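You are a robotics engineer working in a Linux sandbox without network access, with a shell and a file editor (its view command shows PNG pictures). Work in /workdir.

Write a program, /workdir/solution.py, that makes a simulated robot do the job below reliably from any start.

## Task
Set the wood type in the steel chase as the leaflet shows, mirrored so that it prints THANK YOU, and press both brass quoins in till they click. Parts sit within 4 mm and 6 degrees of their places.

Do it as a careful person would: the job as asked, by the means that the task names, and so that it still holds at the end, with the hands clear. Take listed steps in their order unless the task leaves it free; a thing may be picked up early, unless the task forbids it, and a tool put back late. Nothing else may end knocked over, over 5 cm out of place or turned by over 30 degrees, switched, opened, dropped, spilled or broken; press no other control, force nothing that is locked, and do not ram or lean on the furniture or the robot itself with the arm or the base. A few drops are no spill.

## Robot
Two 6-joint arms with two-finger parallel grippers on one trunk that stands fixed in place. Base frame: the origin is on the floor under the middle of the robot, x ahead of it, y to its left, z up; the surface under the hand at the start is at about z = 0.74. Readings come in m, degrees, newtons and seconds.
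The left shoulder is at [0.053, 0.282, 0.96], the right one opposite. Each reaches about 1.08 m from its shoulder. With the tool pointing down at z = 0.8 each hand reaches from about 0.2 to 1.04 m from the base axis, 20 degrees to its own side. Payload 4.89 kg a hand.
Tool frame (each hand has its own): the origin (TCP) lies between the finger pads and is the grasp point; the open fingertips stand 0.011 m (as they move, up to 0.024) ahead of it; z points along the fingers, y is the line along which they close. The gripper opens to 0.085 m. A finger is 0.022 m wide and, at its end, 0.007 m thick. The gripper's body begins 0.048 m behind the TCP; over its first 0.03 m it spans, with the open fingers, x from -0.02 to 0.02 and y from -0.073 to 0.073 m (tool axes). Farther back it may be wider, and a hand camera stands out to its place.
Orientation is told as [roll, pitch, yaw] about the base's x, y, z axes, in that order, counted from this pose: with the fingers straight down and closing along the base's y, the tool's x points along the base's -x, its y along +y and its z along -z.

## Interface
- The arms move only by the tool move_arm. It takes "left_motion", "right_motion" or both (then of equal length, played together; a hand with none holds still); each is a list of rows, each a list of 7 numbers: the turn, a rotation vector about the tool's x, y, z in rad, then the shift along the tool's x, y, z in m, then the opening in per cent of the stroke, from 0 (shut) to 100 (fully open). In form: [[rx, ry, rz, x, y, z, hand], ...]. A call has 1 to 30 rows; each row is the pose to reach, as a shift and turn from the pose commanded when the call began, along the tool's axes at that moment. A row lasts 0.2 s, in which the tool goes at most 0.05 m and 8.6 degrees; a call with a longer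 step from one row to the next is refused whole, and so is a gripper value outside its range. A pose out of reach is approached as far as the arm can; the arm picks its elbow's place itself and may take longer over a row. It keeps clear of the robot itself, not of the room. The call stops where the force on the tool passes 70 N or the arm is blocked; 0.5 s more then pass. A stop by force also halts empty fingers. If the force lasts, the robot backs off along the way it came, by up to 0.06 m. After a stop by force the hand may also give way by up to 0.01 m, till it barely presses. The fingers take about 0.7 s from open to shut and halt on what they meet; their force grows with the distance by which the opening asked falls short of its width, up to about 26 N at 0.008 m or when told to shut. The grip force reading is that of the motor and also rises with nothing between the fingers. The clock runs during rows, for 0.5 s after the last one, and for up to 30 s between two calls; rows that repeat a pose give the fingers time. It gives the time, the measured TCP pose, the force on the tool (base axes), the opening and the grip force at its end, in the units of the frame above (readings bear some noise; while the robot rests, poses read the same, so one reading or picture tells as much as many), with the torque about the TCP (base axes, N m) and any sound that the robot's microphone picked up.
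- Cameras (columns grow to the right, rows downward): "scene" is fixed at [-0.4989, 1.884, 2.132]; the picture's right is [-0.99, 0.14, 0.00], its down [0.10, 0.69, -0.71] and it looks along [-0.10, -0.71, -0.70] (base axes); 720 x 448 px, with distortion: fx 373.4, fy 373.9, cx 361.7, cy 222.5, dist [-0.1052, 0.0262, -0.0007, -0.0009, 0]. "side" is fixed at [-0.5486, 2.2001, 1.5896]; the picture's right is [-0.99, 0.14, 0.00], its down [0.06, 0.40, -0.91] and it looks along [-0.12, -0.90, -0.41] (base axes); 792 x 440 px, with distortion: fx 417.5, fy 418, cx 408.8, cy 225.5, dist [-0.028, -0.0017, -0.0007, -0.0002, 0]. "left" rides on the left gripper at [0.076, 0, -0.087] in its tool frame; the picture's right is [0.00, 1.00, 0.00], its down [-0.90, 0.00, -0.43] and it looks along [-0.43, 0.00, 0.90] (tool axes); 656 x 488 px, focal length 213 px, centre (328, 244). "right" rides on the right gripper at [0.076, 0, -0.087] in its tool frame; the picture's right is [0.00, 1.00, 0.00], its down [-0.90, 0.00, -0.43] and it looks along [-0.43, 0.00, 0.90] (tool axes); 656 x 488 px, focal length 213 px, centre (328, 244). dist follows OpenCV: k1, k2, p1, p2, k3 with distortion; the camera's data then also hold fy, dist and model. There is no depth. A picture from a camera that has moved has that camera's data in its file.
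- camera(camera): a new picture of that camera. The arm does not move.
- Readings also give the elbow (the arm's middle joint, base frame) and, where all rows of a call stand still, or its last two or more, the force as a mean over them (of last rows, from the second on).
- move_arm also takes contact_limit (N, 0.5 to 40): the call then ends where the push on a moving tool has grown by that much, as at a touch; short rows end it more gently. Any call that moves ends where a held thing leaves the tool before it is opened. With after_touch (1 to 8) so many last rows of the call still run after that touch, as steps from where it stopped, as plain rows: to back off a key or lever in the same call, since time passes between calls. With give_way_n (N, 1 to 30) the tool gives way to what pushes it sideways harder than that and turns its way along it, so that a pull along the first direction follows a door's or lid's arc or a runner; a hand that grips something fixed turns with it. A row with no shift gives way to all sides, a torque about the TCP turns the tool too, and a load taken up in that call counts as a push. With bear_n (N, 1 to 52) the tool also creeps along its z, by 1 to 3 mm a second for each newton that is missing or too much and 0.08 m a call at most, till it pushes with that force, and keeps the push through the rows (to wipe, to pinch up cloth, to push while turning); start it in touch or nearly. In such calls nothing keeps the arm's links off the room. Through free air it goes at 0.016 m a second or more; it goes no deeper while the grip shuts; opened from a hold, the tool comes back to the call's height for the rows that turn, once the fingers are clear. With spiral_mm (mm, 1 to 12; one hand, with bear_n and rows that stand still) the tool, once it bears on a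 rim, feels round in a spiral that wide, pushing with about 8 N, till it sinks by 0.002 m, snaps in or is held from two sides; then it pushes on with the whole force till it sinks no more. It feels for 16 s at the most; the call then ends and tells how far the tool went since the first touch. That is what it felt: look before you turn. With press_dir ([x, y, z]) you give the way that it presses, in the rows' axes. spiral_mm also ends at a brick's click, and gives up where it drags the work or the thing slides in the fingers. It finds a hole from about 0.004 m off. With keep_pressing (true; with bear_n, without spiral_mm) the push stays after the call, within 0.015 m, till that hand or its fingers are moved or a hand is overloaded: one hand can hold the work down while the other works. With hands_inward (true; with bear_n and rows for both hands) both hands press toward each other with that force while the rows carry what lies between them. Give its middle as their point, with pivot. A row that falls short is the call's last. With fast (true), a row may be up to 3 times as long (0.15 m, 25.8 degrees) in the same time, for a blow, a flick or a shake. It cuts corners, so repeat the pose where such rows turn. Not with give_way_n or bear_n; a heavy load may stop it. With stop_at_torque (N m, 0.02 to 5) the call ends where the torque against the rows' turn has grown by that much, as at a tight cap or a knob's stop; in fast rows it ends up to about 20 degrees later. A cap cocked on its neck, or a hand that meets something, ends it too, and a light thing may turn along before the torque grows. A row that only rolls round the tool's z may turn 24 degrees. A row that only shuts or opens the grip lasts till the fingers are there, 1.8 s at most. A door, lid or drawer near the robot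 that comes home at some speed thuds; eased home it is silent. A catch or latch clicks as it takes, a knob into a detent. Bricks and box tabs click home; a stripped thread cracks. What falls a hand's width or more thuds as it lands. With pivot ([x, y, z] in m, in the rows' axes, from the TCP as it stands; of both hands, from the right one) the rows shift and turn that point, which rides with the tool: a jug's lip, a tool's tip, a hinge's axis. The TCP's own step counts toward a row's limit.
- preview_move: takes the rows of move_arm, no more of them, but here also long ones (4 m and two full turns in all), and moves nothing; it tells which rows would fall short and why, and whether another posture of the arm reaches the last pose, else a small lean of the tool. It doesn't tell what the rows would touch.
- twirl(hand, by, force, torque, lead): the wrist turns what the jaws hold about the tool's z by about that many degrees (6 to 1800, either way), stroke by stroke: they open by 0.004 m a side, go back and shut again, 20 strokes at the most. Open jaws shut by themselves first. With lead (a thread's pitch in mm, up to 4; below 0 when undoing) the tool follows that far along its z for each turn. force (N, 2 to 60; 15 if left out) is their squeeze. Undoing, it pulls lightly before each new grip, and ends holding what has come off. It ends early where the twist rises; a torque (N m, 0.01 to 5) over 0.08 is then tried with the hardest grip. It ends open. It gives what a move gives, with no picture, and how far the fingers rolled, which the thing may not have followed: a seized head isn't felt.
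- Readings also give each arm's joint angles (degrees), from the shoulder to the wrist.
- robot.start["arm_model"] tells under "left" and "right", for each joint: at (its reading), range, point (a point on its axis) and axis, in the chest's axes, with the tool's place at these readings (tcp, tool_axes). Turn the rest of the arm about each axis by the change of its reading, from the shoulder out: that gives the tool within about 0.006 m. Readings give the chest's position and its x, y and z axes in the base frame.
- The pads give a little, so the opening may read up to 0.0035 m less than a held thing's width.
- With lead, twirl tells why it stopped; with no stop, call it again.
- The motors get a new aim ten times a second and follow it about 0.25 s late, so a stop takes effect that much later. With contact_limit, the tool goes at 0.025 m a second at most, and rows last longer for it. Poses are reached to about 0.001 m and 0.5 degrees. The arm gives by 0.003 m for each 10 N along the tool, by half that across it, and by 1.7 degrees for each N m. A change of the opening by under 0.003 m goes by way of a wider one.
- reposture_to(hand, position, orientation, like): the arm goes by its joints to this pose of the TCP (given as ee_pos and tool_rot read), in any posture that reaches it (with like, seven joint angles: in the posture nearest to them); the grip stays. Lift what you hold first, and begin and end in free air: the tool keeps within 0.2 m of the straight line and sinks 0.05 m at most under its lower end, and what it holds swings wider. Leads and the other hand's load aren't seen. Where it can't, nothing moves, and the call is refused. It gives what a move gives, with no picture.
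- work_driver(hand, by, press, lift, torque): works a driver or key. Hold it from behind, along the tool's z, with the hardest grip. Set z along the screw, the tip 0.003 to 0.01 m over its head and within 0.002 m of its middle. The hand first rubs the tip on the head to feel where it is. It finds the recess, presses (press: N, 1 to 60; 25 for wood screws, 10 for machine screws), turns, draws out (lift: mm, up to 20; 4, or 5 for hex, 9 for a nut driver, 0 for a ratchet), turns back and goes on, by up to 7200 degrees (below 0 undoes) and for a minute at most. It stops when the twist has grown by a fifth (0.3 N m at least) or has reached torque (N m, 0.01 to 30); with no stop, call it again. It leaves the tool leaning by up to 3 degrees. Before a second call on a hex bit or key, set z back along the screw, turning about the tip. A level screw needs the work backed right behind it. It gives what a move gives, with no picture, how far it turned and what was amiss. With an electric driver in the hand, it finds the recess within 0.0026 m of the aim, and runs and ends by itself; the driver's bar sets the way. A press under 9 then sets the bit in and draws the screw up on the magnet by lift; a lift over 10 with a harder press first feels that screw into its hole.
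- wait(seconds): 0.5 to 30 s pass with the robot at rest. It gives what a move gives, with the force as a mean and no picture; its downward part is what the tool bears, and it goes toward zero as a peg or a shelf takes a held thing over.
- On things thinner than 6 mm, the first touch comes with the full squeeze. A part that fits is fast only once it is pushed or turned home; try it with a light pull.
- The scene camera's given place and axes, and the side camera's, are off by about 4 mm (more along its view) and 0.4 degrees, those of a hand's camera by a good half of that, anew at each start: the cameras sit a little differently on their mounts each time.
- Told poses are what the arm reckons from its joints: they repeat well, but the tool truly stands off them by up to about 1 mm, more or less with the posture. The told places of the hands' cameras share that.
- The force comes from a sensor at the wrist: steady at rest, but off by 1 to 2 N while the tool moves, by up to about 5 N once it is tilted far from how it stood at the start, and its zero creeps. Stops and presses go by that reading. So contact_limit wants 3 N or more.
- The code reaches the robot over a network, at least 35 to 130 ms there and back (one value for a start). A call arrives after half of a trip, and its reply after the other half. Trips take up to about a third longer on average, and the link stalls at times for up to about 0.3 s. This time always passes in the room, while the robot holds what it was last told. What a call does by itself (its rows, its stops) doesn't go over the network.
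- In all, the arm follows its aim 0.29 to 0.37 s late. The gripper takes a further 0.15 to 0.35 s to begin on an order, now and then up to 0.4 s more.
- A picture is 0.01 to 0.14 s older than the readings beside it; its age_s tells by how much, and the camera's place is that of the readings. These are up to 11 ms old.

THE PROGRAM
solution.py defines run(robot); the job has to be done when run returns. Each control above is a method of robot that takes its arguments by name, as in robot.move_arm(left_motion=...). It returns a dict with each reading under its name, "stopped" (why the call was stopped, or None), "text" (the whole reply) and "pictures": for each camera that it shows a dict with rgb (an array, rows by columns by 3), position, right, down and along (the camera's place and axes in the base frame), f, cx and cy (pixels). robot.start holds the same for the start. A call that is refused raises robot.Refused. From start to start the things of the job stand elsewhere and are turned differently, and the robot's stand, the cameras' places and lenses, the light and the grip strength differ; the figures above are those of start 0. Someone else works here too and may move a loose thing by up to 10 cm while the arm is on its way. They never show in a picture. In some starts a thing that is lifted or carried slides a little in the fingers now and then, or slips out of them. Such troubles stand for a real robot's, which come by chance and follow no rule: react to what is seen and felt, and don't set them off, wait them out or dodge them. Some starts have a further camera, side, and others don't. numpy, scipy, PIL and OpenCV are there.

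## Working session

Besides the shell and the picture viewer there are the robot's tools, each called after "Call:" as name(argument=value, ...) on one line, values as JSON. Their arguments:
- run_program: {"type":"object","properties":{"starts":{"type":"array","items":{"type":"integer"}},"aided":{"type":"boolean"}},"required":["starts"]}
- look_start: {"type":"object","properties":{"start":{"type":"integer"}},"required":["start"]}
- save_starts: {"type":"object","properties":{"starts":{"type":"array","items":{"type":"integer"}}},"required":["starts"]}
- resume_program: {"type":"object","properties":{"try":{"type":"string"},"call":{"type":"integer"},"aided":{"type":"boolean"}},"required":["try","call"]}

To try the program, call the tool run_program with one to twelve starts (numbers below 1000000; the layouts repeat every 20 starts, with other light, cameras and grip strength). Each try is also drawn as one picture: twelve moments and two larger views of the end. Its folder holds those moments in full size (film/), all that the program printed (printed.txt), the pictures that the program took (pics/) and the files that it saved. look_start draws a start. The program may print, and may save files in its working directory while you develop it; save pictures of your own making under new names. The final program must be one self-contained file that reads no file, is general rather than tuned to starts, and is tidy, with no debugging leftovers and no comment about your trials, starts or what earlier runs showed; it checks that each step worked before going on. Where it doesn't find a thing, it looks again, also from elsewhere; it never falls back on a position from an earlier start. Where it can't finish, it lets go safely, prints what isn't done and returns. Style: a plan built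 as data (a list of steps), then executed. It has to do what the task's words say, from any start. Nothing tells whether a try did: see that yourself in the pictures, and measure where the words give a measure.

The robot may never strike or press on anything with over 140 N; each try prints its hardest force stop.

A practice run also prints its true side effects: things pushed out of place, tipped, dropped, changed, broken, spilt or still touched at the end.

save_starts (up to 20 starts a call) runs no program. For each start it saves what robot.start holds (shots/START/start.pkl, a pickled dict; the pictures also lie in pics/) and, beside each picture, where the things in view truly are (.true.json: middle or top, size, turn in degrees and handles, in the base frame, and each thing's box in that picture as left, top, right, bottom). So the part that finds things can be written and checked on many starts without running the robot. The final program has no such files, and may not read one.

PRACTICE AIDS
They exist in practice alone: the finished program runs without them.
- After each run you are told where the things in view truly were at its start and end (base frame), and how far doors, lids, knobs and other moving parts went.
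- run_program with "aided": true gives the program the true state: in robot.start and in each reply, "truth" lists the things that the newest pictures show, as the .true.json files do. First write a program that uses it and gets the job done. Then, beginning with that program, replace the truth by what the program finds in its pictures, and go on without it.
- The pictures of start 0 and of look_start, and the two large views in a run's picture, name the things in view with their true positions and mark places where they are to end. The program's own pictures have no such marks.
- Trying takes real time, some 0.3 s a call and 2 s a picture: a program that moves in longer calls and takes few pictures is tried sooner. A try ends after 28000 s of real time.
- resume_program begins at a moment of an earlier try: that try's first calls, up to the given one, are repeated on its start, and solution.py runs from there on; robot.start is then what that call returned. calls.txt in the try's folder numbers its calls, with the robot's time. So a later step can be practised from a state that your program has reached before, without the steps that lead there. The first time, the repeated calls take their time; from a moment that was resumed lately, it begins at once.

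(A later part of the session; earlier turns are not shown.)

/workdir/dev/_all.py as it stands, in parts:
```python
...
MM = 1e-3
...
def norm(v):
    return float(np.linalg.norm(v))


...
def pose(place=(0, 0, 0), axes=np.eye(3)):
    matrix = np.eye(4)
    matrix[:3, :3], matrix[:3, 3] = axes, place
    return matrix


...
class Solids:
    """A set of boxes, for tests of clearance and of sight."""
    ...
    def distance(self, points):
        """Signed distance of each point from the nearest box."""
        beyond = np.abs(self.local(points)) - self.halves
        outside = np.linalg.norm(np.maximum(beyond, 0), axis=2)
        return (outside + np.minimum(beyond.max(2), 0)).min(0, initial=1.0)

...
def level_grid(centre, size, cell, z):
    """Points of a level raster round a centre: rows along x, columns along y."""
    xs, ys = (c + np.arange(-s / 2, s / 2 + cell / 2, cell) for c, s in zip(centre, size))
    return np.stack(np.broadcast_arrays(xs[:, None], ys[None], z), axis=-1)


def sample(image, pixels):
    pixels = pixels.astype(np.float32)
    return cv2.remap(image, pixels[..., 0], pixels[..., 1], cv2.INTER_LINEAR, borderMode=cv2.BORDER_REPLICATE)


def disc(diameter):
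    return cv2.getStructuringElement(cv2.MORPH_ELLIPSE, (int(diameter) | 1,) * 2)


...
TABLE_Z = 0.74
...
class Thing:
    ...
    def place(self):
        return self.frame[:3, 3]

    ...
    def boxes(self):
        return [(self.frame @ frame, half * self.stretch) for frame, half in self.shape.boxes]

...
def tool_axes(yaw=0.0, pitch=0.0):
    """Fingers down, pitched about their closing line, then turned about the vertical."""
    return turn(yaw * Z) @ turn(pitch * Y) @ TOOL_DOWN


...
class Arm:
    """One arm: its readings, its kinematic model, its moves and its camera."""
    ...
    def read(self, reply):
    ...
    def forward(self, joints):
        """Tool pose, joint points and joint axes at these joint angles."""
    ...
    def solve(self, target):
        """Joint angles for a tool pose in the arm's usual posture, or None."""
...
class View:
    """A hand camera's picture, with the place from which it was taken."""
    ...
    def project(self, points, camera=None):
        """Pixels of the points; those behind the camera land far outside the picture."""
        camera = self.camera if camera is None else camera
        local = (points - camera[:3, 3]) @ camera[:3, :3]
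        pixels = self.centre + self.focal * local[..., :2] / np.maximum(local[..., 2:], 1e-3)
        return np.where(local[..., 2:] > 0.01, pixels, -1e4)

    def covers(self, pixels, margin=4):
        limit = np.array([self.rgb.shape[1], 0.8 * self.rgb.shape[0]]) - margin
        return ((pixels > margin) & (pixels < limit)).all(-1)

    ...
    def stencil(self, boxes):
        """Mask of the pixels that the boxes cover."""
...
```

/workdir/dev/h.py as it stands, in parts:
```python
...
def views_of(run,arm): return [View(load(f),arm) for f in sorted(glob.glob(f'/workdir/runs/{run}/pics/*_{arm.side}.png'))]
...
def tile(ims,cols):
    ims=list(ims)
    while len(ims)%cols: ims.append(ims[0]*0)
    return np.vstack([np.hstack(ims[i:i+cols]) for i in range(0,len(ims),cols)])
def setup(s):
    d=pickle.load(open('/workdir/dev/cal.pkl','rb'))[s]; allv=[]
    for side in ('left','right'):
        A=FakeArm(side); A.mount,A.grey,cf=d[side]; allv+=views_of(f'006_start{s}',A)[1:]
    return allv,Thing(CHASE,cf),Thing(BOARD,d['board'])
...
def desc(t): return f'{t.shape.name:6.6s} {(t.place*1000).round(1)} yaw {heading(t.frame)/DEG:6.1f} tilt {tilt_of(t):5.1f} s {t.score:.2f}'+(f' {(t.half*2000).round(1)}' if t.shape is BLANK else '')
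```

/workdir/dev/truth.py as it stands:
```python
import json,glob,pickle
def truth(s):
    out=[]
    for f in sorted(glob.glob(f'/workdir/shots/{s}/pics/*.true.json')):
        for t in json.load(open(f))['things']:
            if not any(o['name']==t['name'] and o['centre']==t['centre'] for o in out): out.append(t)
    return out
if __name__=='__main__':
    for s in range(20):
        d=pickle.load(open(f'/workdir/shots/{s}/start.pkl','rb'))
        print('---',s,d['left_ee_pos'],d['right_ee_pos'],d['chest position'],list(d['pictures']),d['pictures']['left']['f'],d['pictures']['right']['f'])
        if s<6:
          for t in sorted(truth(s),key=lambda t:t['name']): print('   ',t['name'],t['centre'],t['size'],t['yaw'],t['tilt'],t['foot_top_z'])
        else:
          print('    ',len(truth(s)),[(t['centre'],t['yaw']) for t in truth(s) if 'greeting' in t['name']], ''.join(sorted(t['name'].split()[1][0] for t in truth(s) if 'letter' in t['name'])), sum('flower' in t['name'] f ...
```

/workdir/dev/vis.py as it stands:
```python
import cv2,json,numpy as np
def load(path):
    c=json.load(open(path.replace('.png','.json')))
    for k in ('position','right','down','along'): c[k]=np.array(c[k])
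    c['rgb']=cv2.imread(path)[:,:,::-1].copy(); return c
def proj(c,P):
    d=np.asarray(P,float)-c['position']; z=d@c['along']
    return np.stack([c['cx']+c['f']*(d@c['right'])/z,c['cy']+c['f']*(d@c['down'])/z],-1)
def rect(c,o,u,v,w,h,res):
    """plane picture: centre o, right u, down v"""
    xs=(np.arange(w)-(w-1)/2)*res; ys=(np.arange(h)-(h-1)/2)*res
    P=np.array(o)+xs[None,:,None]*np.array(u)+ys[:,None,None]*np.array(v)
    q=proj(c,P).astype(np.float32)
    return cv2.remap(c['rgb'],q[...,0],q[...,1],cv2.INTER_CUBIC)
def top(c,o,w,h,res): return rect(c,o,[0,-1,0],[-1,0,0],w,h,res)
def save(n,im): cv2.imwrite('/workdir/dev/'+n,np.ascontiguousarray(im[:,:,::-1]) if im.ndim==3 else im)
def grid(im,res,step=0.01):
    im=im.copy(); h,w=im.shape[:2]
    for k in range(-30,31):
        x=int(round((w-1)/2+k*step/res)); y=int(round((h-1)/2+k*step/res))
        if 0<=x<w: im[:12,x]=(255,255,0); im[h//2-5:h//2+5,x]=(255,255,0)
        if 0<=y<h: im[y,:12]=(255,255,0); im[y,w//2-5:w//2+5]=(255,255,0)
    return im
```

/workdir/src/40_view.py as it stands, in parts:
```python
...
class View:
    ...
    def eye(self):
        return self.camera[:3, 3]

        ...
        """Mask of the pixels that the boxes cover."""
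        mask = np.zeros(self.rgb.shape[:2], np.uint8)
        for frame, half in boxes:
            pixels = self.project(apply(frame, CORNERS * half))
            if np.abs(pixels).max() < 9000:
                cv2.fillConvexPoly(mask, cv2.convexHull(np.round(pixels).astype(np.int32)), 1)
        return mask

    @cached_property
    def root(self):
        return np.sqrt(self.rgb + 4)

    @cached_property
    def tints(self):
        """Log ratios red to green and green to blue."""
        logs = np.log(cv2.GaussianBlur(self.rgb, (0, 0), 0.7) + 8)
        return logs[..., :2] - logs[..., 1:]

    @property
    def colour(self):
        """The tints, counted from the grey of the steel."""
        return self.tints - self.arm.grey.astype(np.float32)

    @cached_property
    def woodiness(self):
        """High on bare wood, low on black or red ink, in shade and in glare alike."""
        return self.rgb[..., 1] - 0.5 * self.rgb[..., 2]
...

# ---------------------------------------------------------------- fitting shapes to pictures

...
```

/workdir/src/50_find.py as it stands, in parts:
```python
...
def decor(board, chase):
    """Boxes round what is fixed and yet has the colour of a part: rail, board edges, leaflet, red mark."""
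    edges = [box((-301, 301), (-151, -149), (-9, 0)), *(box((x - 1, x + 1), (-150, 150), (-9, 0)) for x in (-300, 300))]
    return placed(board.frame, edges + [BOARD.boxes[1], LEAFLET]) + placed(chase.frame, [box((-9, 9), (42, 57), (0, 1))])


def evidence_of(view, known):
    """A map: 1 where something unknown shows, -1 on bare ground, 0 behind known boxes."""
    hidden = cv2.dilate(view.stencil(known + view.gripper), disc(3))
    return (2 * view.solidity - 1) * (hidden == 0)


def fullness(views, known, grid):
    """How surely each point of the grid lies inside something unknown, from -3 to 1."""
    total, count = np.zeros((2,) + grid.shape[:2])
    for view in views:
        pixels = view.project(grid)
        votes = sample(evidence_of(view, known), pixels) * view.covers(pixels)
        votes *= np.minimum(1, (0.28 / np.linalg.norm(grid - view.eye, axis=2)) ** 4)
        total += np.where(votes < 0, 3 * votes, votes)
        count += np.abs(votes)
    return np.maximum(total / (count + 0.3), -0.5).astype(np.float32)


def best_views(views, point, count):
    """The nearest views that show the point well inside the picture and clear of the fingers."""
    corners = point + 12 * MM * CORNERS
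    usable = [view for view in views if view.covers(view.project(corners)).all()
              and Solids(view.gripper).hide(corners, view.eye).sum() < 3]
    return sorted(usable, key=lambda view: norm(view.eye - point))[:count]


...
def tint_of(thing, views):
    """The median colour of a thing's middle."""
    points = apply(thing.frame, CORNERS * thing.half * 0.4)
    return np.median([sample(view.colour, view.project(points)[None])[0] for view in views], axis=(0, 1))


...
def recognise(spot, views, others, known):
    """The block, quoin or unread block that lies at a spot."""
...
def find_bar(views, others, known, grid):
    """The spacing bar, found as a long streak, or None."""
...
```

View /workdir/dev/m.png

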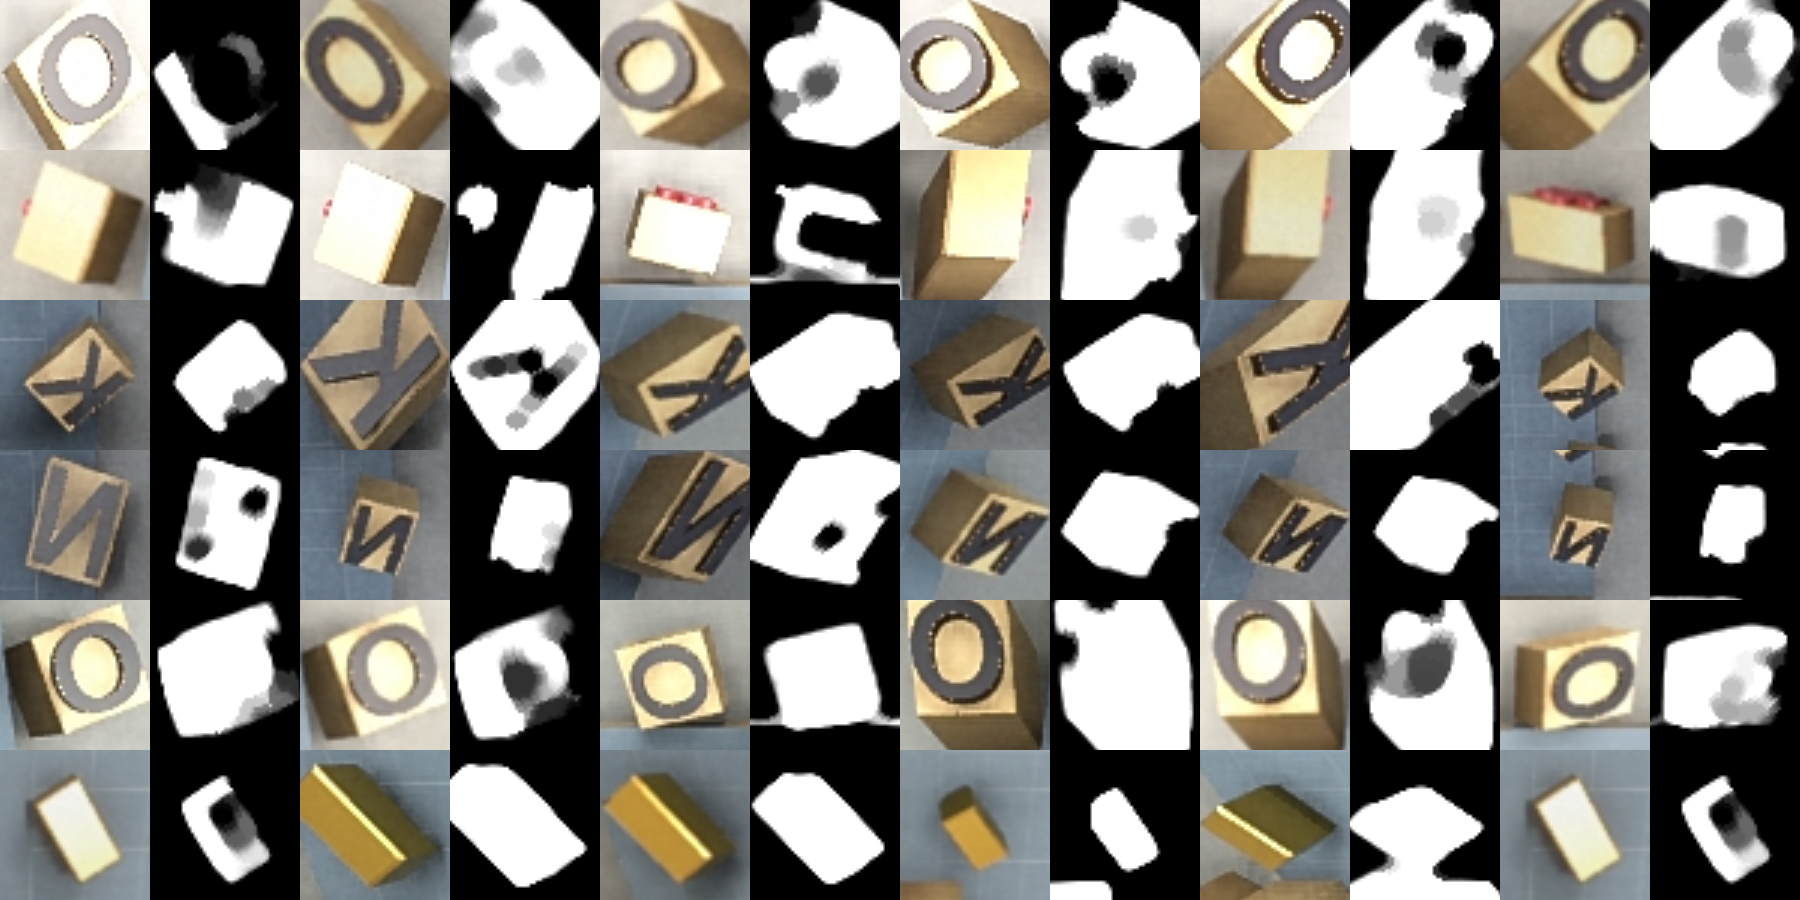

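```bash
cd /workdir; python3 - <<'E'
p='src/40_view.py'; s=open(p).read()
a=s.index('    @cached_property\n    def solidity'); b=s.index('# ---------------------------------------------------------------- fitting')
s=s[:a]+'''    @cached_property
    def solidity(self):
        """1 on wood and brass, -1 on table, board and steel, 0 where ink or glare leaves it open."""
        span = 9 * MM * self.focal / max(self.eye[2] - TABLE_Z, 0.1)
        warm = np.clip((self.colour.sum(2) - 0.14) / 0.06, -1, 1)
        glare = np.clip((self.rgb.max(2) - 240) / 12, -1, 0)
        sure = cv2.morphologyEx(np.maximum(warm, glare), cv2.MORPH_CLOSE, disc(span))
        return np.maximum(sure, np.minimum(cv2.morphologyEx(sure, cv2.MORPH_CLOSE, disc(1.6 * span)), 0))


'''+s[b:]
open(p,'w').write(s)
p='src/50_find.py'; s=open(p).read()
s=s.replace("(2 * view.solidity - 1) * (hidden == 0)","view.solidity * (hidden == 0)")
s=s.replace("3 * votes, votes)","2 * votes, votes)").replace("from -3 to 1","up to 1")
open(p,'w').write(s)
E
cd dev; cat > t_rec.py <<'E'
from h import *
def nearest(s,p):
    t=min(truth(s),key=lambda t:norm(np.array(t['centre'])-p)); return t
for s in map(int,sys.argv[1:]):
    V,c,b=setup(s); t0=time.time()
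    known=decor(b,c); others=c.boxes+b.boxes[1:]
    g=level_grid((0.52,c.place[1]),(0.48,0.9),2*MM,0.755)
    bar=find_bar(V,others,known,g); t=nearest(s,bar.place); print(s,desc(bar),'|',t['centre'],t['yaw'],t['tilt'],round(time.time()-t0,1))
    known=known+bar.boxes; others=others+bar.boxes
    f=cv2.GaussianBlur(fullness(V,known,g),(0,0),2.5)
    while f.max()>0.25:
        k=np.unravel_index(f.argmax(),f.shape); spot=g[k]; m=f.max(); t0=time.time()
        vs=best_views(V,spot,6)
        parts,blocks=recognise(spot,vs,others,known)
        best=parts[0] if parts else blocks[0]
        t=nearest(s,spot); cen=best.place+(best.frame[:3,2]*0.0015 if best.shape.glyph else 0)
        print(f'{m:.2f} {len(vs)}',desc(best),'|',t['name'][:8],((cen-t['centre'])*1000).round(1),t['yaw'],t['tilt'],'| 2nd',[(p.shape.name,round(p.score,2)) for p in parts[1:3]],'blk',round(blocks[0].score,2),(blocks[0].half*2000).round(0),tint_of(blocks[0],vs),round(time.time()-t0,1))
        f[(Solids(best.boxes).distance(g.reshape(-1,3)).reshape(f.shape)<0.006)|(np.linalg.norm(g-spot,axis=2)<0.012)]=0
        known=known+best.boxes; others=others+best.boxes
E
python3 t_rec.py 1 17 6
```

```text
1 bar    [703.4 -55.3 757.4] yaw   80.6 tilt   3.1 s 0.79 | [0.703, -0.055, 0.758] -100.0 0 2.2
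0.97 6 K      [635.  -60.4 758.9] yaw  148.5 tilt   1.9 s 0.84 | letter k [-0.1 -0.4 -0.6] 148.0 0 | 2nd [('L', 0.59), ('U', 0.48)] blk 0.69 [22. 30. 20.] [0.12 0.11] 0.8
0.97 6 A      [488.7 150.9 759.2] yaw -133.5 tilt   1.3 s 0.83 | letter a [-0.3 -0.1 -0.3] -133.0 0 | 2nd [('Y', 0.64), ('L', 0.62)] blk 0.69 [26. 30. 19.] [0.16 0.22] 0.9
0.96 6 N      [541.8 149.7 759.4] yaw   14.7 tilt   1.7 s 0.83 | letter n [-0.3 -0.3 -0.1] 15.0 0 | 2nd [('N', 0.81), ('H', 0.64)] blk 0.72 [24. 30. 20.] [0.14 0.2 ] 0.9
0.96 5 flower [415.3 -76.  749.8] yaw  -97.4 tilt  90.0 s 0.55 | flower t [ 2.8  0.1 -0.2] 27.0 90 | 2nd [('L', 0.53), ('flower', 0.5)] blk 0.73 [21. 30. 20.] [0.13 0.28] 0.8
0.96 6 flower [ 432.1 -126.8  754.1] yaw   68.3 tilt  20.2 s 0.86 | flower t [-0.4 -0.6 -0.5] -112.0 21 | 2nd [('flower', 0.86), ('L', 0.67)] blk 0.76 [30. 21. 20.] [0.21 0.3 ] 0.9
0.95 6 E      [ 658.8 -225.7  758.5] yaw   86.2 tilt   1.3 s 0.83 | letter e [-0.2 -0.7 -1. ] 86.0 0 | 2nd [('L', 0.65), ('L', 0.6)] blk 0.75 [30. 21. 21.] [0.16 0.25] 1.0
0.95 6 T      [ 478.5 -196.7  759.1] yaw  139.1 tilt   0.5 s 0.88 | letter t [-0.5 -0.7 -0.4] 139.0 0 | 2nd [('T', 0.66), ('L', 0.62)] blk 0.76 [30. 22. 19.] [0.19 0.31] 1.0
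0.95 6 L      [578.6 225.2 758.6] yaw  -85.0 tilt   2.1 s 0.84 | letter l [-0.4  0.2 -0.9] -85.0 0 | 2nd [('L', 0.62), ('L', 0.59)] blk 0.8 [30. 19. 21.] [0.17 0.29] 1.0
0.94 6 U      [350.    5.3 749.7] yaw  174.7 tilt   1.8 s 0.83 | letter u [-1.  -0.7 -0.8] 175.0 0 | 2nd [('L', 0.6), ('U', 0.56)] blk 0.7 [30. 23. 20.] [0.15 0.25] 1.0
0.92 3 Y      [425.5 179.1 750. ] yaw  -87.8 tilt   1.0 s 0.85 | letter y [-0.4  0.1 -0.5] -88.0 0 | 2nd [('A', 0.67), ('T', 0.53)] blk 0.7 [30. 27. 19.] [0.17 0.29] 0.6
0.92 4 H      [ 486.4 -315.3  754.4] yaw   51.9 tilt  16.6 s 0.88 | letter h [-0.6 -0.7 -0.2] 52.0 18 | 2nd [('H', 0.87), ('H', 0.68)] blk 0.8 [25. 30. 20.] [0.2  0.35] 0.9
0.92 6 O      [604.7 297.2 758.2] yaw  -47.6 tilt   2.1 s 0.82 | letter o [-0.3  0.1 -1.3] 132.0 0 | 2nd [('O', 0.81), ('O', 0.63)] blk 0.67 [30. 28. 19.] [0.15 0.25] 1.1
0.91 6 quoin  [ 618.6 -333.   746.7] yaw -137.6 tilt  91.2 s 0.66 | brass qu [-0.4 -1.  -1.3] 66.0 90 | 2nd [('quoin', 0.66), ('quoin', 0.57)] blk 0.65 [30. 18. 16.] [0.25 0.79] 0.7
0.88 6 quoin  [ 554.  -118.4  757.8] yaw -113.1 tilt   0.9 s 0.62 | brass qu [ 0.  -0.4 -1.2] -113.0 0 | 2nd [('quoin', 0.46), ('quoin', 0.4)] blk 0.68 [15. 30. 16.] [0.24 0.76] 0.6
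0.40 5 T      [ 755.2 -169.1  758.4] yaw  -24.8 tilt  74.5 s 0.51 | letter e [96.7 57.2 -2.2] 86.0 0 | 2nd [('flower', 0.41), ('L', 0.35)] blk 0.36 [24. 26. 25.] [0.06 0.09] 1.3
0.34 5 T      [ 760.3 -141.2  756.9] yaw   -5.4 tilt  83.9 s 0.48 | spacing  [ 57.4 -84.7  -1. ] -100.0 0 | 2nd [('T', 0.48), ('L', 0.42)] blk 0.39 [24. 24. 24.] [0.12 0.18] 1.9
0.28 4 flower [ 768.  -188.3  744.8] yaw    5.4 tilt  86.3 s 0.49 | letter e [109.   38.2 -16.1] 86.0 0 | 2nd [('flower', 0.49), ('L', 0.4)] blk 0.53 [24. 24. 24.] [0.15 0.28] 1.7
17 bar    [430.5 229.2 755.6] yaw   23.5 tilt   5.7 s 0.78 | [0.429, 0.23, 0.756] 24.0 6 3.5
0.97 6 T      [ 530.8 -146.6  758.5] yaw  126.1 tilt   1.0 s 0.88 | letter t [ 0.8 -0.5 -1. ] 126.0 0 | 2nd [('T', 0.62), ('L', 0.61)] blk 0.82 [30. 22. 20.] [0.16 0.28] 1.6
0.97 6 N      [638.1 172.1 758.9] yaw   -7.0 tilt   1.0 s 0.80 | letter n [ 1.1  0.  -0.6] 173.0 0 | 2nd [('N', 0.78), ('H', 0.65)] blk 0.74 [24. 29. 20.] [0.12 0.21] 1.7
0.97 6 U      [645.9 -79.6 758.6] yaw -167.6 tilt   1.1 s 0.86 | letter u [ 0.9 -0.5 -0.9] -168.0 0 | 2nd [('L', 0.75), ('U', 0.63)] blk 0.71 [25. 30. 19.] [0.06 0.16] 1.0
0.95 6 E      [ 659.8 -225.2  758.9] yaw   86.1 tilt   1.1 s 0.84 | letter e [ 0.8 -0.2 -0.6] 86.0 0 | 2nd [('L', 0.69), ('L', 0.64)] blk 0.79 [30. 21. 21.] [0.08 0.19] 1.8
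0.94 6 L      [580.  225.  759.2] yaw  -84.9 tilt   1.7 s 0.86 | letter l [ 1.  -0.  -0.3] -85.0 0 | 2nd [('U', 0.6), ('L', 0.54)] blk 0.81 [30. 19. 21.] [0.1  0.23] 1.3
0.93 6 H      [ 620.3 -314.5  755. ] yaw   38.7 tilt  16.2 s 0.88 | letter h [ 1.3  0.1 -0.6] 39.0 17 | 2nd [('H', 0.87), ('L', 0.71)] blk 0.8 [25. 30. 20.] [0.19 0.35] 1.0
0.93 3 flower [ 435.2 -201.2  754.3] yaw  101.6 tilt  21.3 s 0.93 | flower t [ 0.6 -0.3 -0.3] 102.0 22 | 2nd [('flower', 0.93), ('flower', 0.68)] blk 0.89 [30. 21. 20.] [0.19 0.24] 0.7
0.93 5 quoin  [ 426.4 -107.9  747.4] yaw  173.0 tilt  88.9 s 0.83 | brass qu [ 1.4  0.1 -0.6] 172.0 90 | 2nd [('quoin', 0.7), ('quoin', 0.59)] blk 0.73 [30. 19. 15.] [0.22 0.75] 0.8
0.93 6 A      [725.2 186.8 759.2] yaw   85.7 tilt   2.1 s 0.82 | letter a [ 1.2 -0.2 -0.3] 86.0 0 | 2nd [('Y', 0.67), ('L', 0.52)] blk 0.76 [27. 30. 19.] [0.13 0.27] 1.0
0.92 4 Y      [475.3 313.7 755.6] yaw  134.0 tilt  16.1 s 0.88 | letter y [1.3 0.1 0. ] 134.0 18 | 2nd [('A', 0.67), ('L', 0.58)] blk 0.8 [30. 27. 20.] [0.15 0.28] 0.7
0.91 6 O      [354.6 -40.  749.8] yaw  128.6 tilt   1.1 s 0.86 | letter o [ 0.7  0.  -0.7] 129.0 0 | 2nd [('O', 0.86), ('O', 0.65)] blk 0.77 [30. 27. 19.] [0.06 0.16] 1.1
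0.91 5 K      [359.3 135.4 750.1] yaw  170.0 tilt   1.2 s 0.86 | letter k [ 1.4  0.4 -0.4] 171.0 0 | 2nd [('T', 0.59), ('flower', 0.56)] blk 0.75 [30. 22. 19.] [0.11 0.2 ] 0.9
0.87 6 L      [436.2 -64.4 748.6] yaw   -4.8 tilt   9.9 s 0.54 | flower t [ 8.4 -6.6  0.1] -13.0 90 | 2nd [('L', 0.51), ('flower', 0.46)] blk 0.8 [21. 30. 20.] [-0.    0.14] 1.0
0.83 6 L      [625.3  94.5 756.7] yaw -162.8 tilt   6.2 s 0.54 | brass qu [-5.6  3.6 -0.8] -162.0 0 | 2nd [('L', 0.49), ('L', 0.37)] blk 0.76 [15. 30. 15.] [0.08 0.51] 0.7
0.59 6 flower [431.  -54.3 745.5] yaw -102.9 tilt  89.1 s 0.57 | flower t [ 4.5  3.4 -4.5] -13.0 90 | 2nd [('L', 0.56), ('L', 0.53)] blk 0.82 [30. 21. 21.] [-0.    0.15] 1.1
0.34 6 L      [432.5 -66.9 754.8] yaw   -9.3 tilt  31.5 s 0.57 | flower t [ 5.3 -8.8  6.1] -13.0 90 | 2nd [('L', 0.5), ('L', 0.4)] blk 0.75 [24. 22. 19.] [0.   0.15] 1.2
0.32 6 O      [354.7 -39.9 749.8] yaw  128.5 tilt   1.0 s 0.82 | letter o [ 0.7  0.1 -0.7] 129.0 0 | 2nd [('O', 0.66), ('U', 0.53)] blk 0.52 [19. 24. 23.] [0.08 0.2 ] 1.2
6 bar    [505.6 228.3 757.8] yaw   81.5 tilt   1.4 s 0.73 | [0.505, 0.228, 0.758] 82.0 0 3.1
0.97 6 O      [ 659.9 -101.4  759.4] yaw  171.2 tilt   1.7 s 0.89 | letter o [ 0.9 -0.4 -0.1] -9.0 0 | 2nd [('O', 0.88), ('L', 0.69)] blk 0.83 [30. 28. 20.] [0.16 0.26] 0.8
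0.96 6 L      [420.6  -8.7 755. ] yaw  -75.3 tilt  89.7 s 0.59 | letter a [ 4.1 -0.7  2. ] 28.0 90 | 2nd [('T', 0.52), ('flower', 0.5)] blk 0.79 [21. 30. 26.] [0.15 0.28] 0.8
0.96 6 flower [ 523.8 -143.3  759.6] yaw  -46.4 tilt   0.8 s 0.90 | flower t [ 0.8 -0.3  0.1] 134.0 0 | 2nd [('flower', 0.9), ('L', 0.68)] blk 0.82 [30. 21. 20.] [0.56 0.11] 0.8
0.95 6 E      [ 659.7 -225.7  759.2] yaw   86.4 tilt   1.1 s 0.85 | letter e [ 0.7 -0.6 -0.3] 86.0 0 | 2nd [('L', 0.64), ('L', 0.63)] blk 0.8 [30. 21. 20.] [0.16 0.24] 0.8
0.95 6 L      [579.7 225.2 759.3] yaw  -85.3 tilt   1.0 s 0.82 | letter l [ 0.6  0.1 -0.2] -85.0 0 | 2nd [('L', 0.6), ('U', 0.58)] blk 0.71 [29. 19. 21.] [0.17 0.28] 0.8
0.95 6 flower [626.  -22.4 759.5] yaw  -93.7 tilt   0.8 s 0.88 | flower t [ 1.  -0.4 -0. ] -94.0 0 | 2nd [('flower', 0.88), ('flower', 0.88)] blk 0.72 [21. 30. 20.] [0.54 0.05] 0.8
0.95 6 U      [388.9   5.6 750.2] yaw  -86.6 tilt   0.3 s 0.89 | letter u [ 1.  -0.4 -0.3] -87.0 0 | 2nd [('U', 0.85), ('L', 0.69)] blk 0.74 [30. 24. 21.] [0.14 0.23] 1.0
0.94 6 Y      [721.6 237.2 759.8] yaw   -4.2 tilt   1.0 s 0.85 | letter y [0.6 0.2 0.3] -4.0 0 | 2nd [('A', 0.69), ('flower', 0.57)] blk 0.72 [27. 30. 20.] [0.18 0.31] 0.9
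0.91 5 N      [368.5 132.8 750.8] yaw  108.8 tilt   1.6 s 0.83 | letter n [ 0.5 -0.2  0.3] -71.0 0 | 2nd [('N', 0.82), ('H', 0.68)] blk 0.78 [30. 24. 20.] [0.15 0.22] 0.8
0.89 6 quoin  [642.   19.9 758. ] yaw  179.8 tilt   4.1 s 0.70 | brass qu [ 2.  -0.1 -1. ] -179.0 0 | 2nd [('quoin', 0.55), ('quoin', 0.53)] blk 0.72 [29. 15. 18.] [0.23 0.73] 0.5
0.89 6 K      [696.7 287.1 759.1] yaw  -80.9 tilt   0.9 s 0.85 | letter k [ 0.7  0.1 -0.4] -81.0 0 | 2nd [('flower', 0.49), ('flower', 0.49)] blk 0.7 [30. 23. 20.] [0.17 0.27] 0.9
0.86 2 T      [ 392.1 -255.8  750.2] yaw   94.1 tilt   2.5 s 0.89 | letter t [ 1.1 -0.7 -0.3] 94.0 0 | 2nd [('T', 0.68), ('U', 0.67)] blk 0.83 [30. 22. 23.] [0.17 0.25] 0.4
0.85 5 H      [ 475.6 -292.6  759.4] yaw  142.0 tilt   1.1 s 0.87 | letter h [ 0.6 -0.5 -0.1] 142.0 0 | 2nd [('H', 0.85), ('L', 0.66)] blk 0.79 [30. 25. 20.] [0.17 0.25] 0.8
0.84 6 quoin  [ 550.8 -279.9  758.1] yaw  128.8 tilt   2.2 s 0.80 | brass qu [ 0.8 -0.9 -0.9] -51.0 0 | 2nd [('quoin', 0.64), ('quoin', 0.63)] blk 0.8 [30. 16. 16.] [0.2  0.67] 0.5
0.47 6 L      [424.   -9.3 760.8] yaw   26.2 tilt  73.0 s 0.57 | letter a [ 6.7 -2.5  8.2] 28.0 90 | 2nd [('Y', 0.54), ('L', 0.47)] blk 0.36 [20. 31. 19.] [0.14 0.25] 1.1
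0.29 6 L      [411.1  -1.3 755.7] yaw  145.4 tilt  81.5 s 0.53 | letter a [-6.1  7.9  3. ] 28.0 90 | 2nd [('flower', 0.48), ('flower', 0.46)] blk 0.48 [19. 22. 23.] [0.17 0.26] 1.0
```

```bash
cd /workdir/dev; python3 - <<'E'
from h import *
d=pickle.load(open('/workdir/shots/0/start.pkl','rb'))
print(d.keys()); print(d['arm_model']['left']); print(d['text'][:1500])
E
cat > t_wide.py <<'E'
from h import *
ims=[]
for s in (1,2,17,4):
    V,c,b=setup(s)
    A=[views_of(f'006_start{s}',v.arm)[0] for v in (V[0],V[-1])]
    g=level_grid((0.5,0),(1.0,1.9),2*MM,0.74)
    acc=np.zeros(g.shape); n=np.zeros(g.shape[:2])
    for v in V+A:
        p=v.project(g); m=v.covers(p)&(sample(v.stencil(v.gripper),p)==0); w=m/np.linalg.norm(g-v.eye,axis=2)**4
        acc+=sample(v.rgb,p)*w[...,None]; n+=w
    im=(acc/np.maximum(n,1e-6)[...,None]).astype(np.uint8); im[::50,:,1]=255; im[:,25::50,1]=255
    ims.append(im)
save('m.png',tile(ims,2))
E
python3 t_wide.py
```

```text
dict_keys(['stopped', 'text', 't', 'left_ee_pos', 'left_tool_rot', 'left_contact_force', 'left_ft_torque', 'left_gripper_width', 'left_grasp_force', 'left_joint angles', 'left_elbow', 'right_ee_pos', 'right_tool_rot', 'right_contact_force', 'right_ft_torque', 'right_gripper_width', 'right_grasp_force', 'right_joint angles', 'right_elbow', 'chest position', 'chest axes', 'pictures', 'arm_model'])
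{'at': [2.98, 12.0, 0.0, 98.06, 110.03, 89.98, 3.06], 'range': [[-170.0, 170.0], [-95.0, 112.0], [0.0, 0.0], [2.0, 164.0], [-66.0, 273.0], [-170.0, 170.0], [-175.0, 175.0]], 'point': [[0.06, 0.42, 0.0], [0.0528, 0.2822, 0.0], [0.0528, 0.2822, 0.0], [0.1479, 0.4084, 0.4157], [0.5156, 0.3893, 0.2813], [0.509, 0.2624, 0.2813], [0.6088, 0.2572, 0.1812]], 'axis': [[0.0, 0.0, -1.0], [0.052, 0.9986, 0.0], [0.0, 0.0, 0.0], [0.052, 0.9986, 0.0], [-0.052, -0.9986, 0.0], [0.9986, -0.052, -0.0005], [0.0005, 0.0002, 1.0]], 'slides': [False, False, False, False, False, False, False], 'tcp': [0.6087, 0.2572, 0.0392], 'tool_axes': [[-1.0, -0.0015, 0.0005], [-0.0015, 1.0, -0.0002], [-0.0005, -0.0002, -1.0]]}
t: 0.0
left_ee_pos: [0.6085, 0.2574, 0.9989]
left_tool_rot: [0.0, 0.0, 0.1]
left_contact_force: [0.0, 0.0, 0.0]
left_ft_torque: [0.0, 0.0, 0.0]
left_gripper_width: 0.0853
left_grasp_force: 0.2
left_joint angles: [3.0, 12.0, 0.0, 98.1, 110.0, 90.0, 3.1]
left_elbow: [0.1481, 0.4078, 1.3759]
right_ee_pos: [0.6889, -0.3623, 1.0468]
right_tool_rot: [-0.2, -0.2, 0.0]
right_contact_force: [0.0, 0.0, 0.0]
right_ft_torque: [0.0, 0.0, 0.0]
right_gripper_width: 0.0853
right_grasp_force: 0.1
right_joint angles: [-7.0, 18.0, 0.0, 83.1, 101.3, 90.1, -7.0]
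right_elbow: [0.1912, -0.4289, 1.3639]
chest position: [0.0001, 0.0, 0.9599]
chest axes: [[1.0, 0.0004, 0.0], [-0.0004, 1.0, 0.0], [0.0, 0.0, 1.0]]
```

View /workdir/dev/m.png

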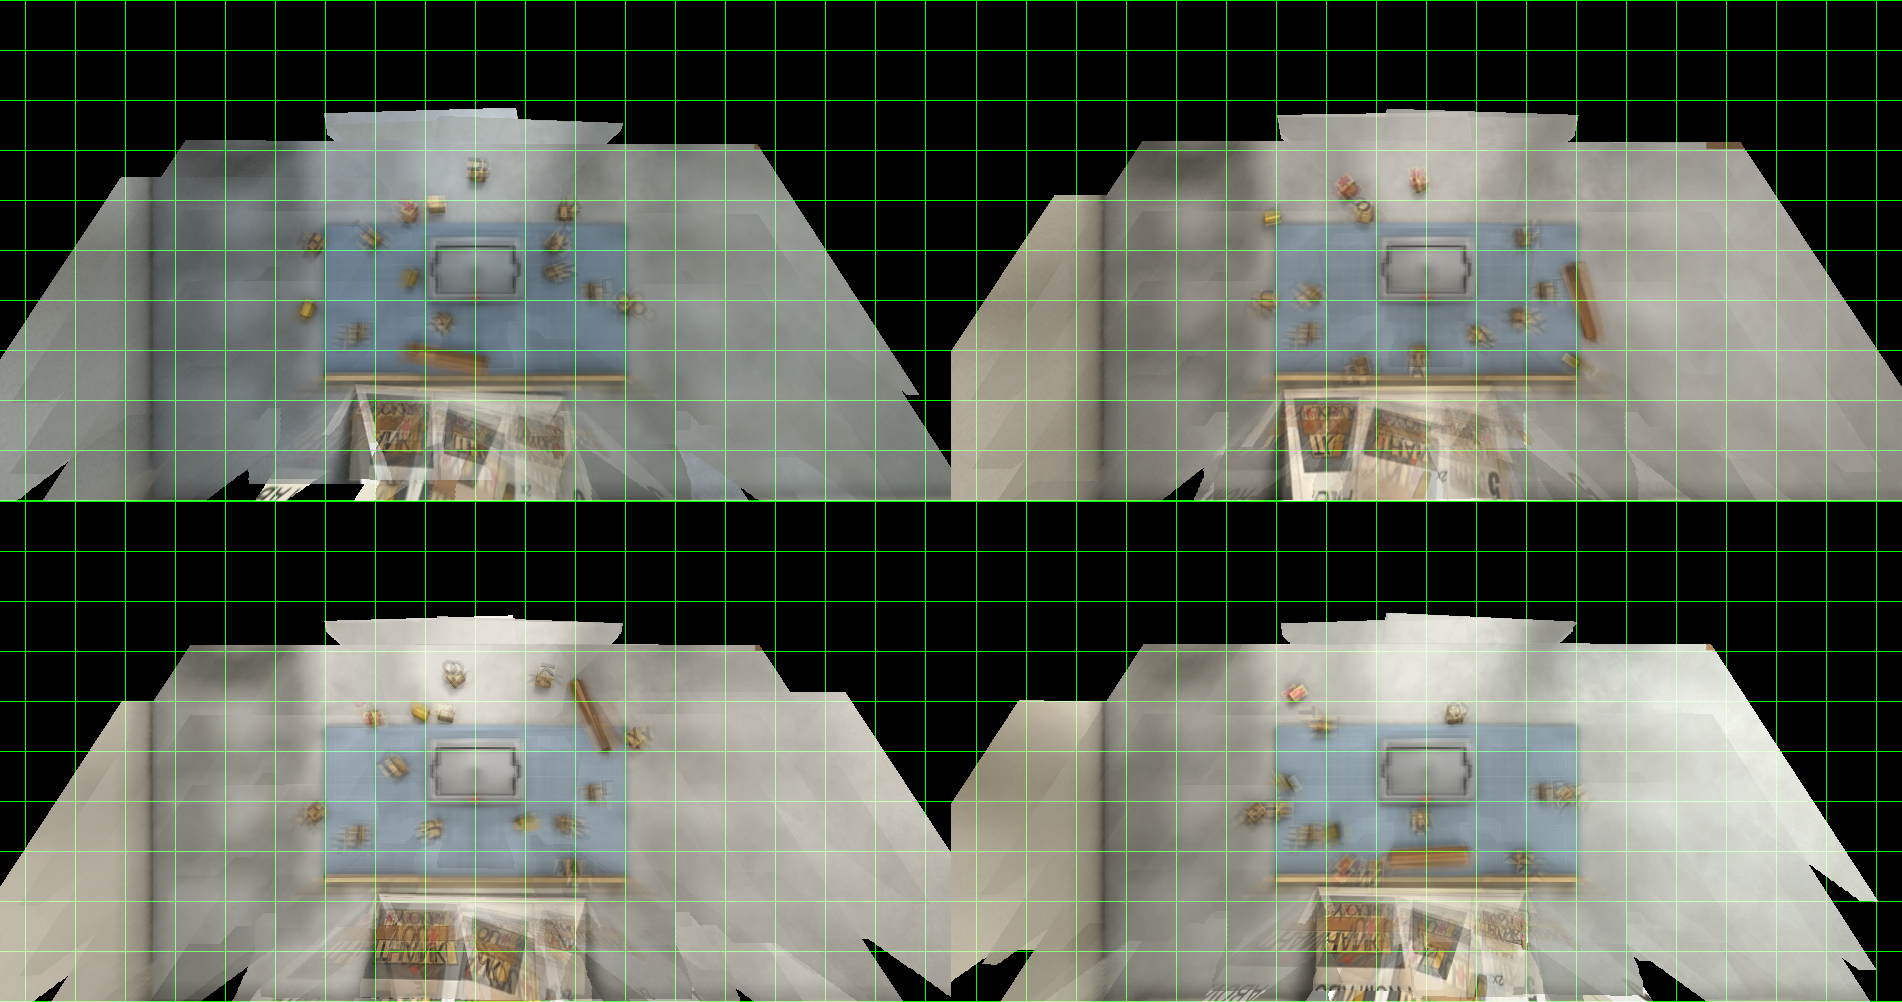

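```bash
cd /workdir/dev; cat > t_wall.py <<'E'
from h import *
class R: pass
ims=[]
for s in range(20):
    d=pickle.load(open(f'/workdir/shots/{s}/start.pkl','rb')); r=R(); r.start=d
    A=Arm(r,'right'); v=View(d['pictures']['right'],A)
    g=level_grid((0.7,-0.6),(0.7,0.5),2*MM,0.74); im=sample(v.rgb,v.project(g)).astype(np.uint8); im[::6,::25]=(0,255,0); ims.append(im)
    T=[t for t in truth(s) if 'block' in t['name'] or 'quoin' in t['name']]
    t=min(T,key=lambda t:t['centre'][1]); j=A.solve(pose([*t['centre'][:2],0.785],tool_axes()))
    print(s,t['name'],t['centre'],A.forward(j)[1][:,1].min().round(3), d['chest position'], d['pictures']['scene']['position'])
for p in ((0.45,-0.5,1.0),(0.38,-0.42,1.02),(0.35,-0.38,1.02),(0.3,-0.36,1.05)):
    j=A.solve(pose(p,tool_axes())); print(p,None if j is None else (np.degrees(j),A.forward(j)[1]))
save('m.png',tile(ims,7))
E
python3 t_wall.py
```

```text
0 brass quoin [0.565, -0.334, 0.759] -0.451 [0.0001, 0.0, 0.9599] [-0.5   1.88  2.13]
1 brass quoin [0.619, -0.332, 0.748] -0.45 [0.0002, -0.0001, 0.9599] [-0.53  1.97  2.07]
2 letter u block [0.6, -0.313, 0.756] -0.435 [0.0, -0.0001, 0.9602] [-0.41  1.73  2.33]
3 flower type block [0.525, -0.315, 0.756] -0.435 [0.0, 0.0, 0.96] [-0.34  1.88  2.19]
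4 letter h block [0.621, -0.338, 0.752] -0.455 [-0.0001, 0.0, 0.9599] [-0.31  1.95  2.1 ]
5 flower type block [0.433, -0.3, 0.752] -0.423 [-0.0, 0.0001, 0.9601] [-0.74  2.24  2.27]
6 letter h block [0.475, -0.292, 0.761] -0.42 [0.0, -0.0002, 0.9599] [-0.67  2.06  1.92]
7 letter e block [0.659, -0.275, 0.761] -0.42 [-0.0, -0.0001, 0.96] [-0.66  2.4   1.98]
8 letter t block [0.591, -0.327, 0.751] -0.446 [-0.0, 0.0001, 0.9599] [-0.6   2.09  1.9 ]
9 letter h block [0.509, -0.331, 0.752] -0.447 [-0.0001, 0.0001, 0.96] [-0.47  1.92  2.14]
10 letter t block [0.549, -0.373, 0.761] -0.48 [0.0001, 0.0001, 0.9601] [-0.74  1.94  1.94]
11 flower type block [0.539, -0.224, 0.761] -0.42 [-0.0, 0.0001, 0.96] [-0.82  1.97  2.05]
12 flower type block [0.521, -0.28, 0.761] -0.42 [-0.0001, -0.0, 0.96] [-0.43  2.05  1.99]
13 letter h block [0.475, -0.276, 0.752] -0.42 [-0.0, -0.0002, 0.96] [-1.08  2.11  2.34]
14 letter t block [0.612, -0.392, 0.761] -0.497 [-0.0, 0.0001, 0.9601] [-0.02  1.84  2.09]
15 flower type block [0.461, -0.314, 0.756] -0.434 [-0.0, -0.0002, 0.96] [-0.57  2.3   2.22]
16 flower type block [0.568, -0.35, 0.752] -0.463 [0.0, 0.0001, 0.96] [-0.6   2.11  1.83]
17 letter h block [0.619, -0.315, 0.757] -0.437 [-0.0, 0.0001, 0.9599] [-0.17  1.89  2.17]
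18 flower type block [0.46, -0.325, 0.75] -0.441 [0.0001, 0.0001, 0.9602] [-0.37  1.88  2.2 ]
19 flower type block [0.572, -0.282, 0.761] -0.42 [0.0001, 0.0001, 0.96] [-0.42  1.81  2.26]
(0.45, -0.5, 1.0) (array([-31.29, -12.8 , 122.55, 109.74,  90.  , -31.29]), array([[ 0.06, -0.42,  0.96],
       [ 0.13, -0.3 ,  0.96],
       [-0.02, -0.37,  1.37],
       [ 0.3 , -0.56,  1.24],
       [ 0.36, -0.45,  1.24],
       [ 0.45, -0.5 ,  1.14]]))
(0.38, -0.42, 1.02) (array([-24.79, -27.17, 128.37, 101.19,  90.  , -24.79]), array([[ 0.06, -0.42,  0.96],
       [ 0.12, -0.29,  0.96],
       [-0.11, -0.33,  1.34],
       [ 0.24, -0.49,  1.26],
       [ 0.29, -0.38,  1.26],
       [ 0.38, -0.42,  1.16]]))
(0.35, -0.38, 1.02) (array([-19.42, -32.39, 130.74,  98.34,  90.  , -19.43]), array([[ 0.06, -0.42,  0.96],
       [ 0.11, -0.29,  0.96],
       [-0.15, -0.34,  1.32],
       [ 0.21, -0.47,  1.26],
       [ 0.26, -0.35,  1.26],
       [ 0.35, -0.38,  1.16]]))
(0.3, -0.36, 1.05) (array([-18.81, -41.91, 129.61,  87.7 ,  90.  , -18.82]), array([[ 0.06, -0.42,  0.96],
       [ 0.1 , -0.29,  0.96],
       [-0.21, -0.32,  1.28],
       [ 0.16, -0.45,  1.29],
       [ 0.21, -0.33,  1.29],
       [ 0.3 , -0.36,  1.19]]))
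```

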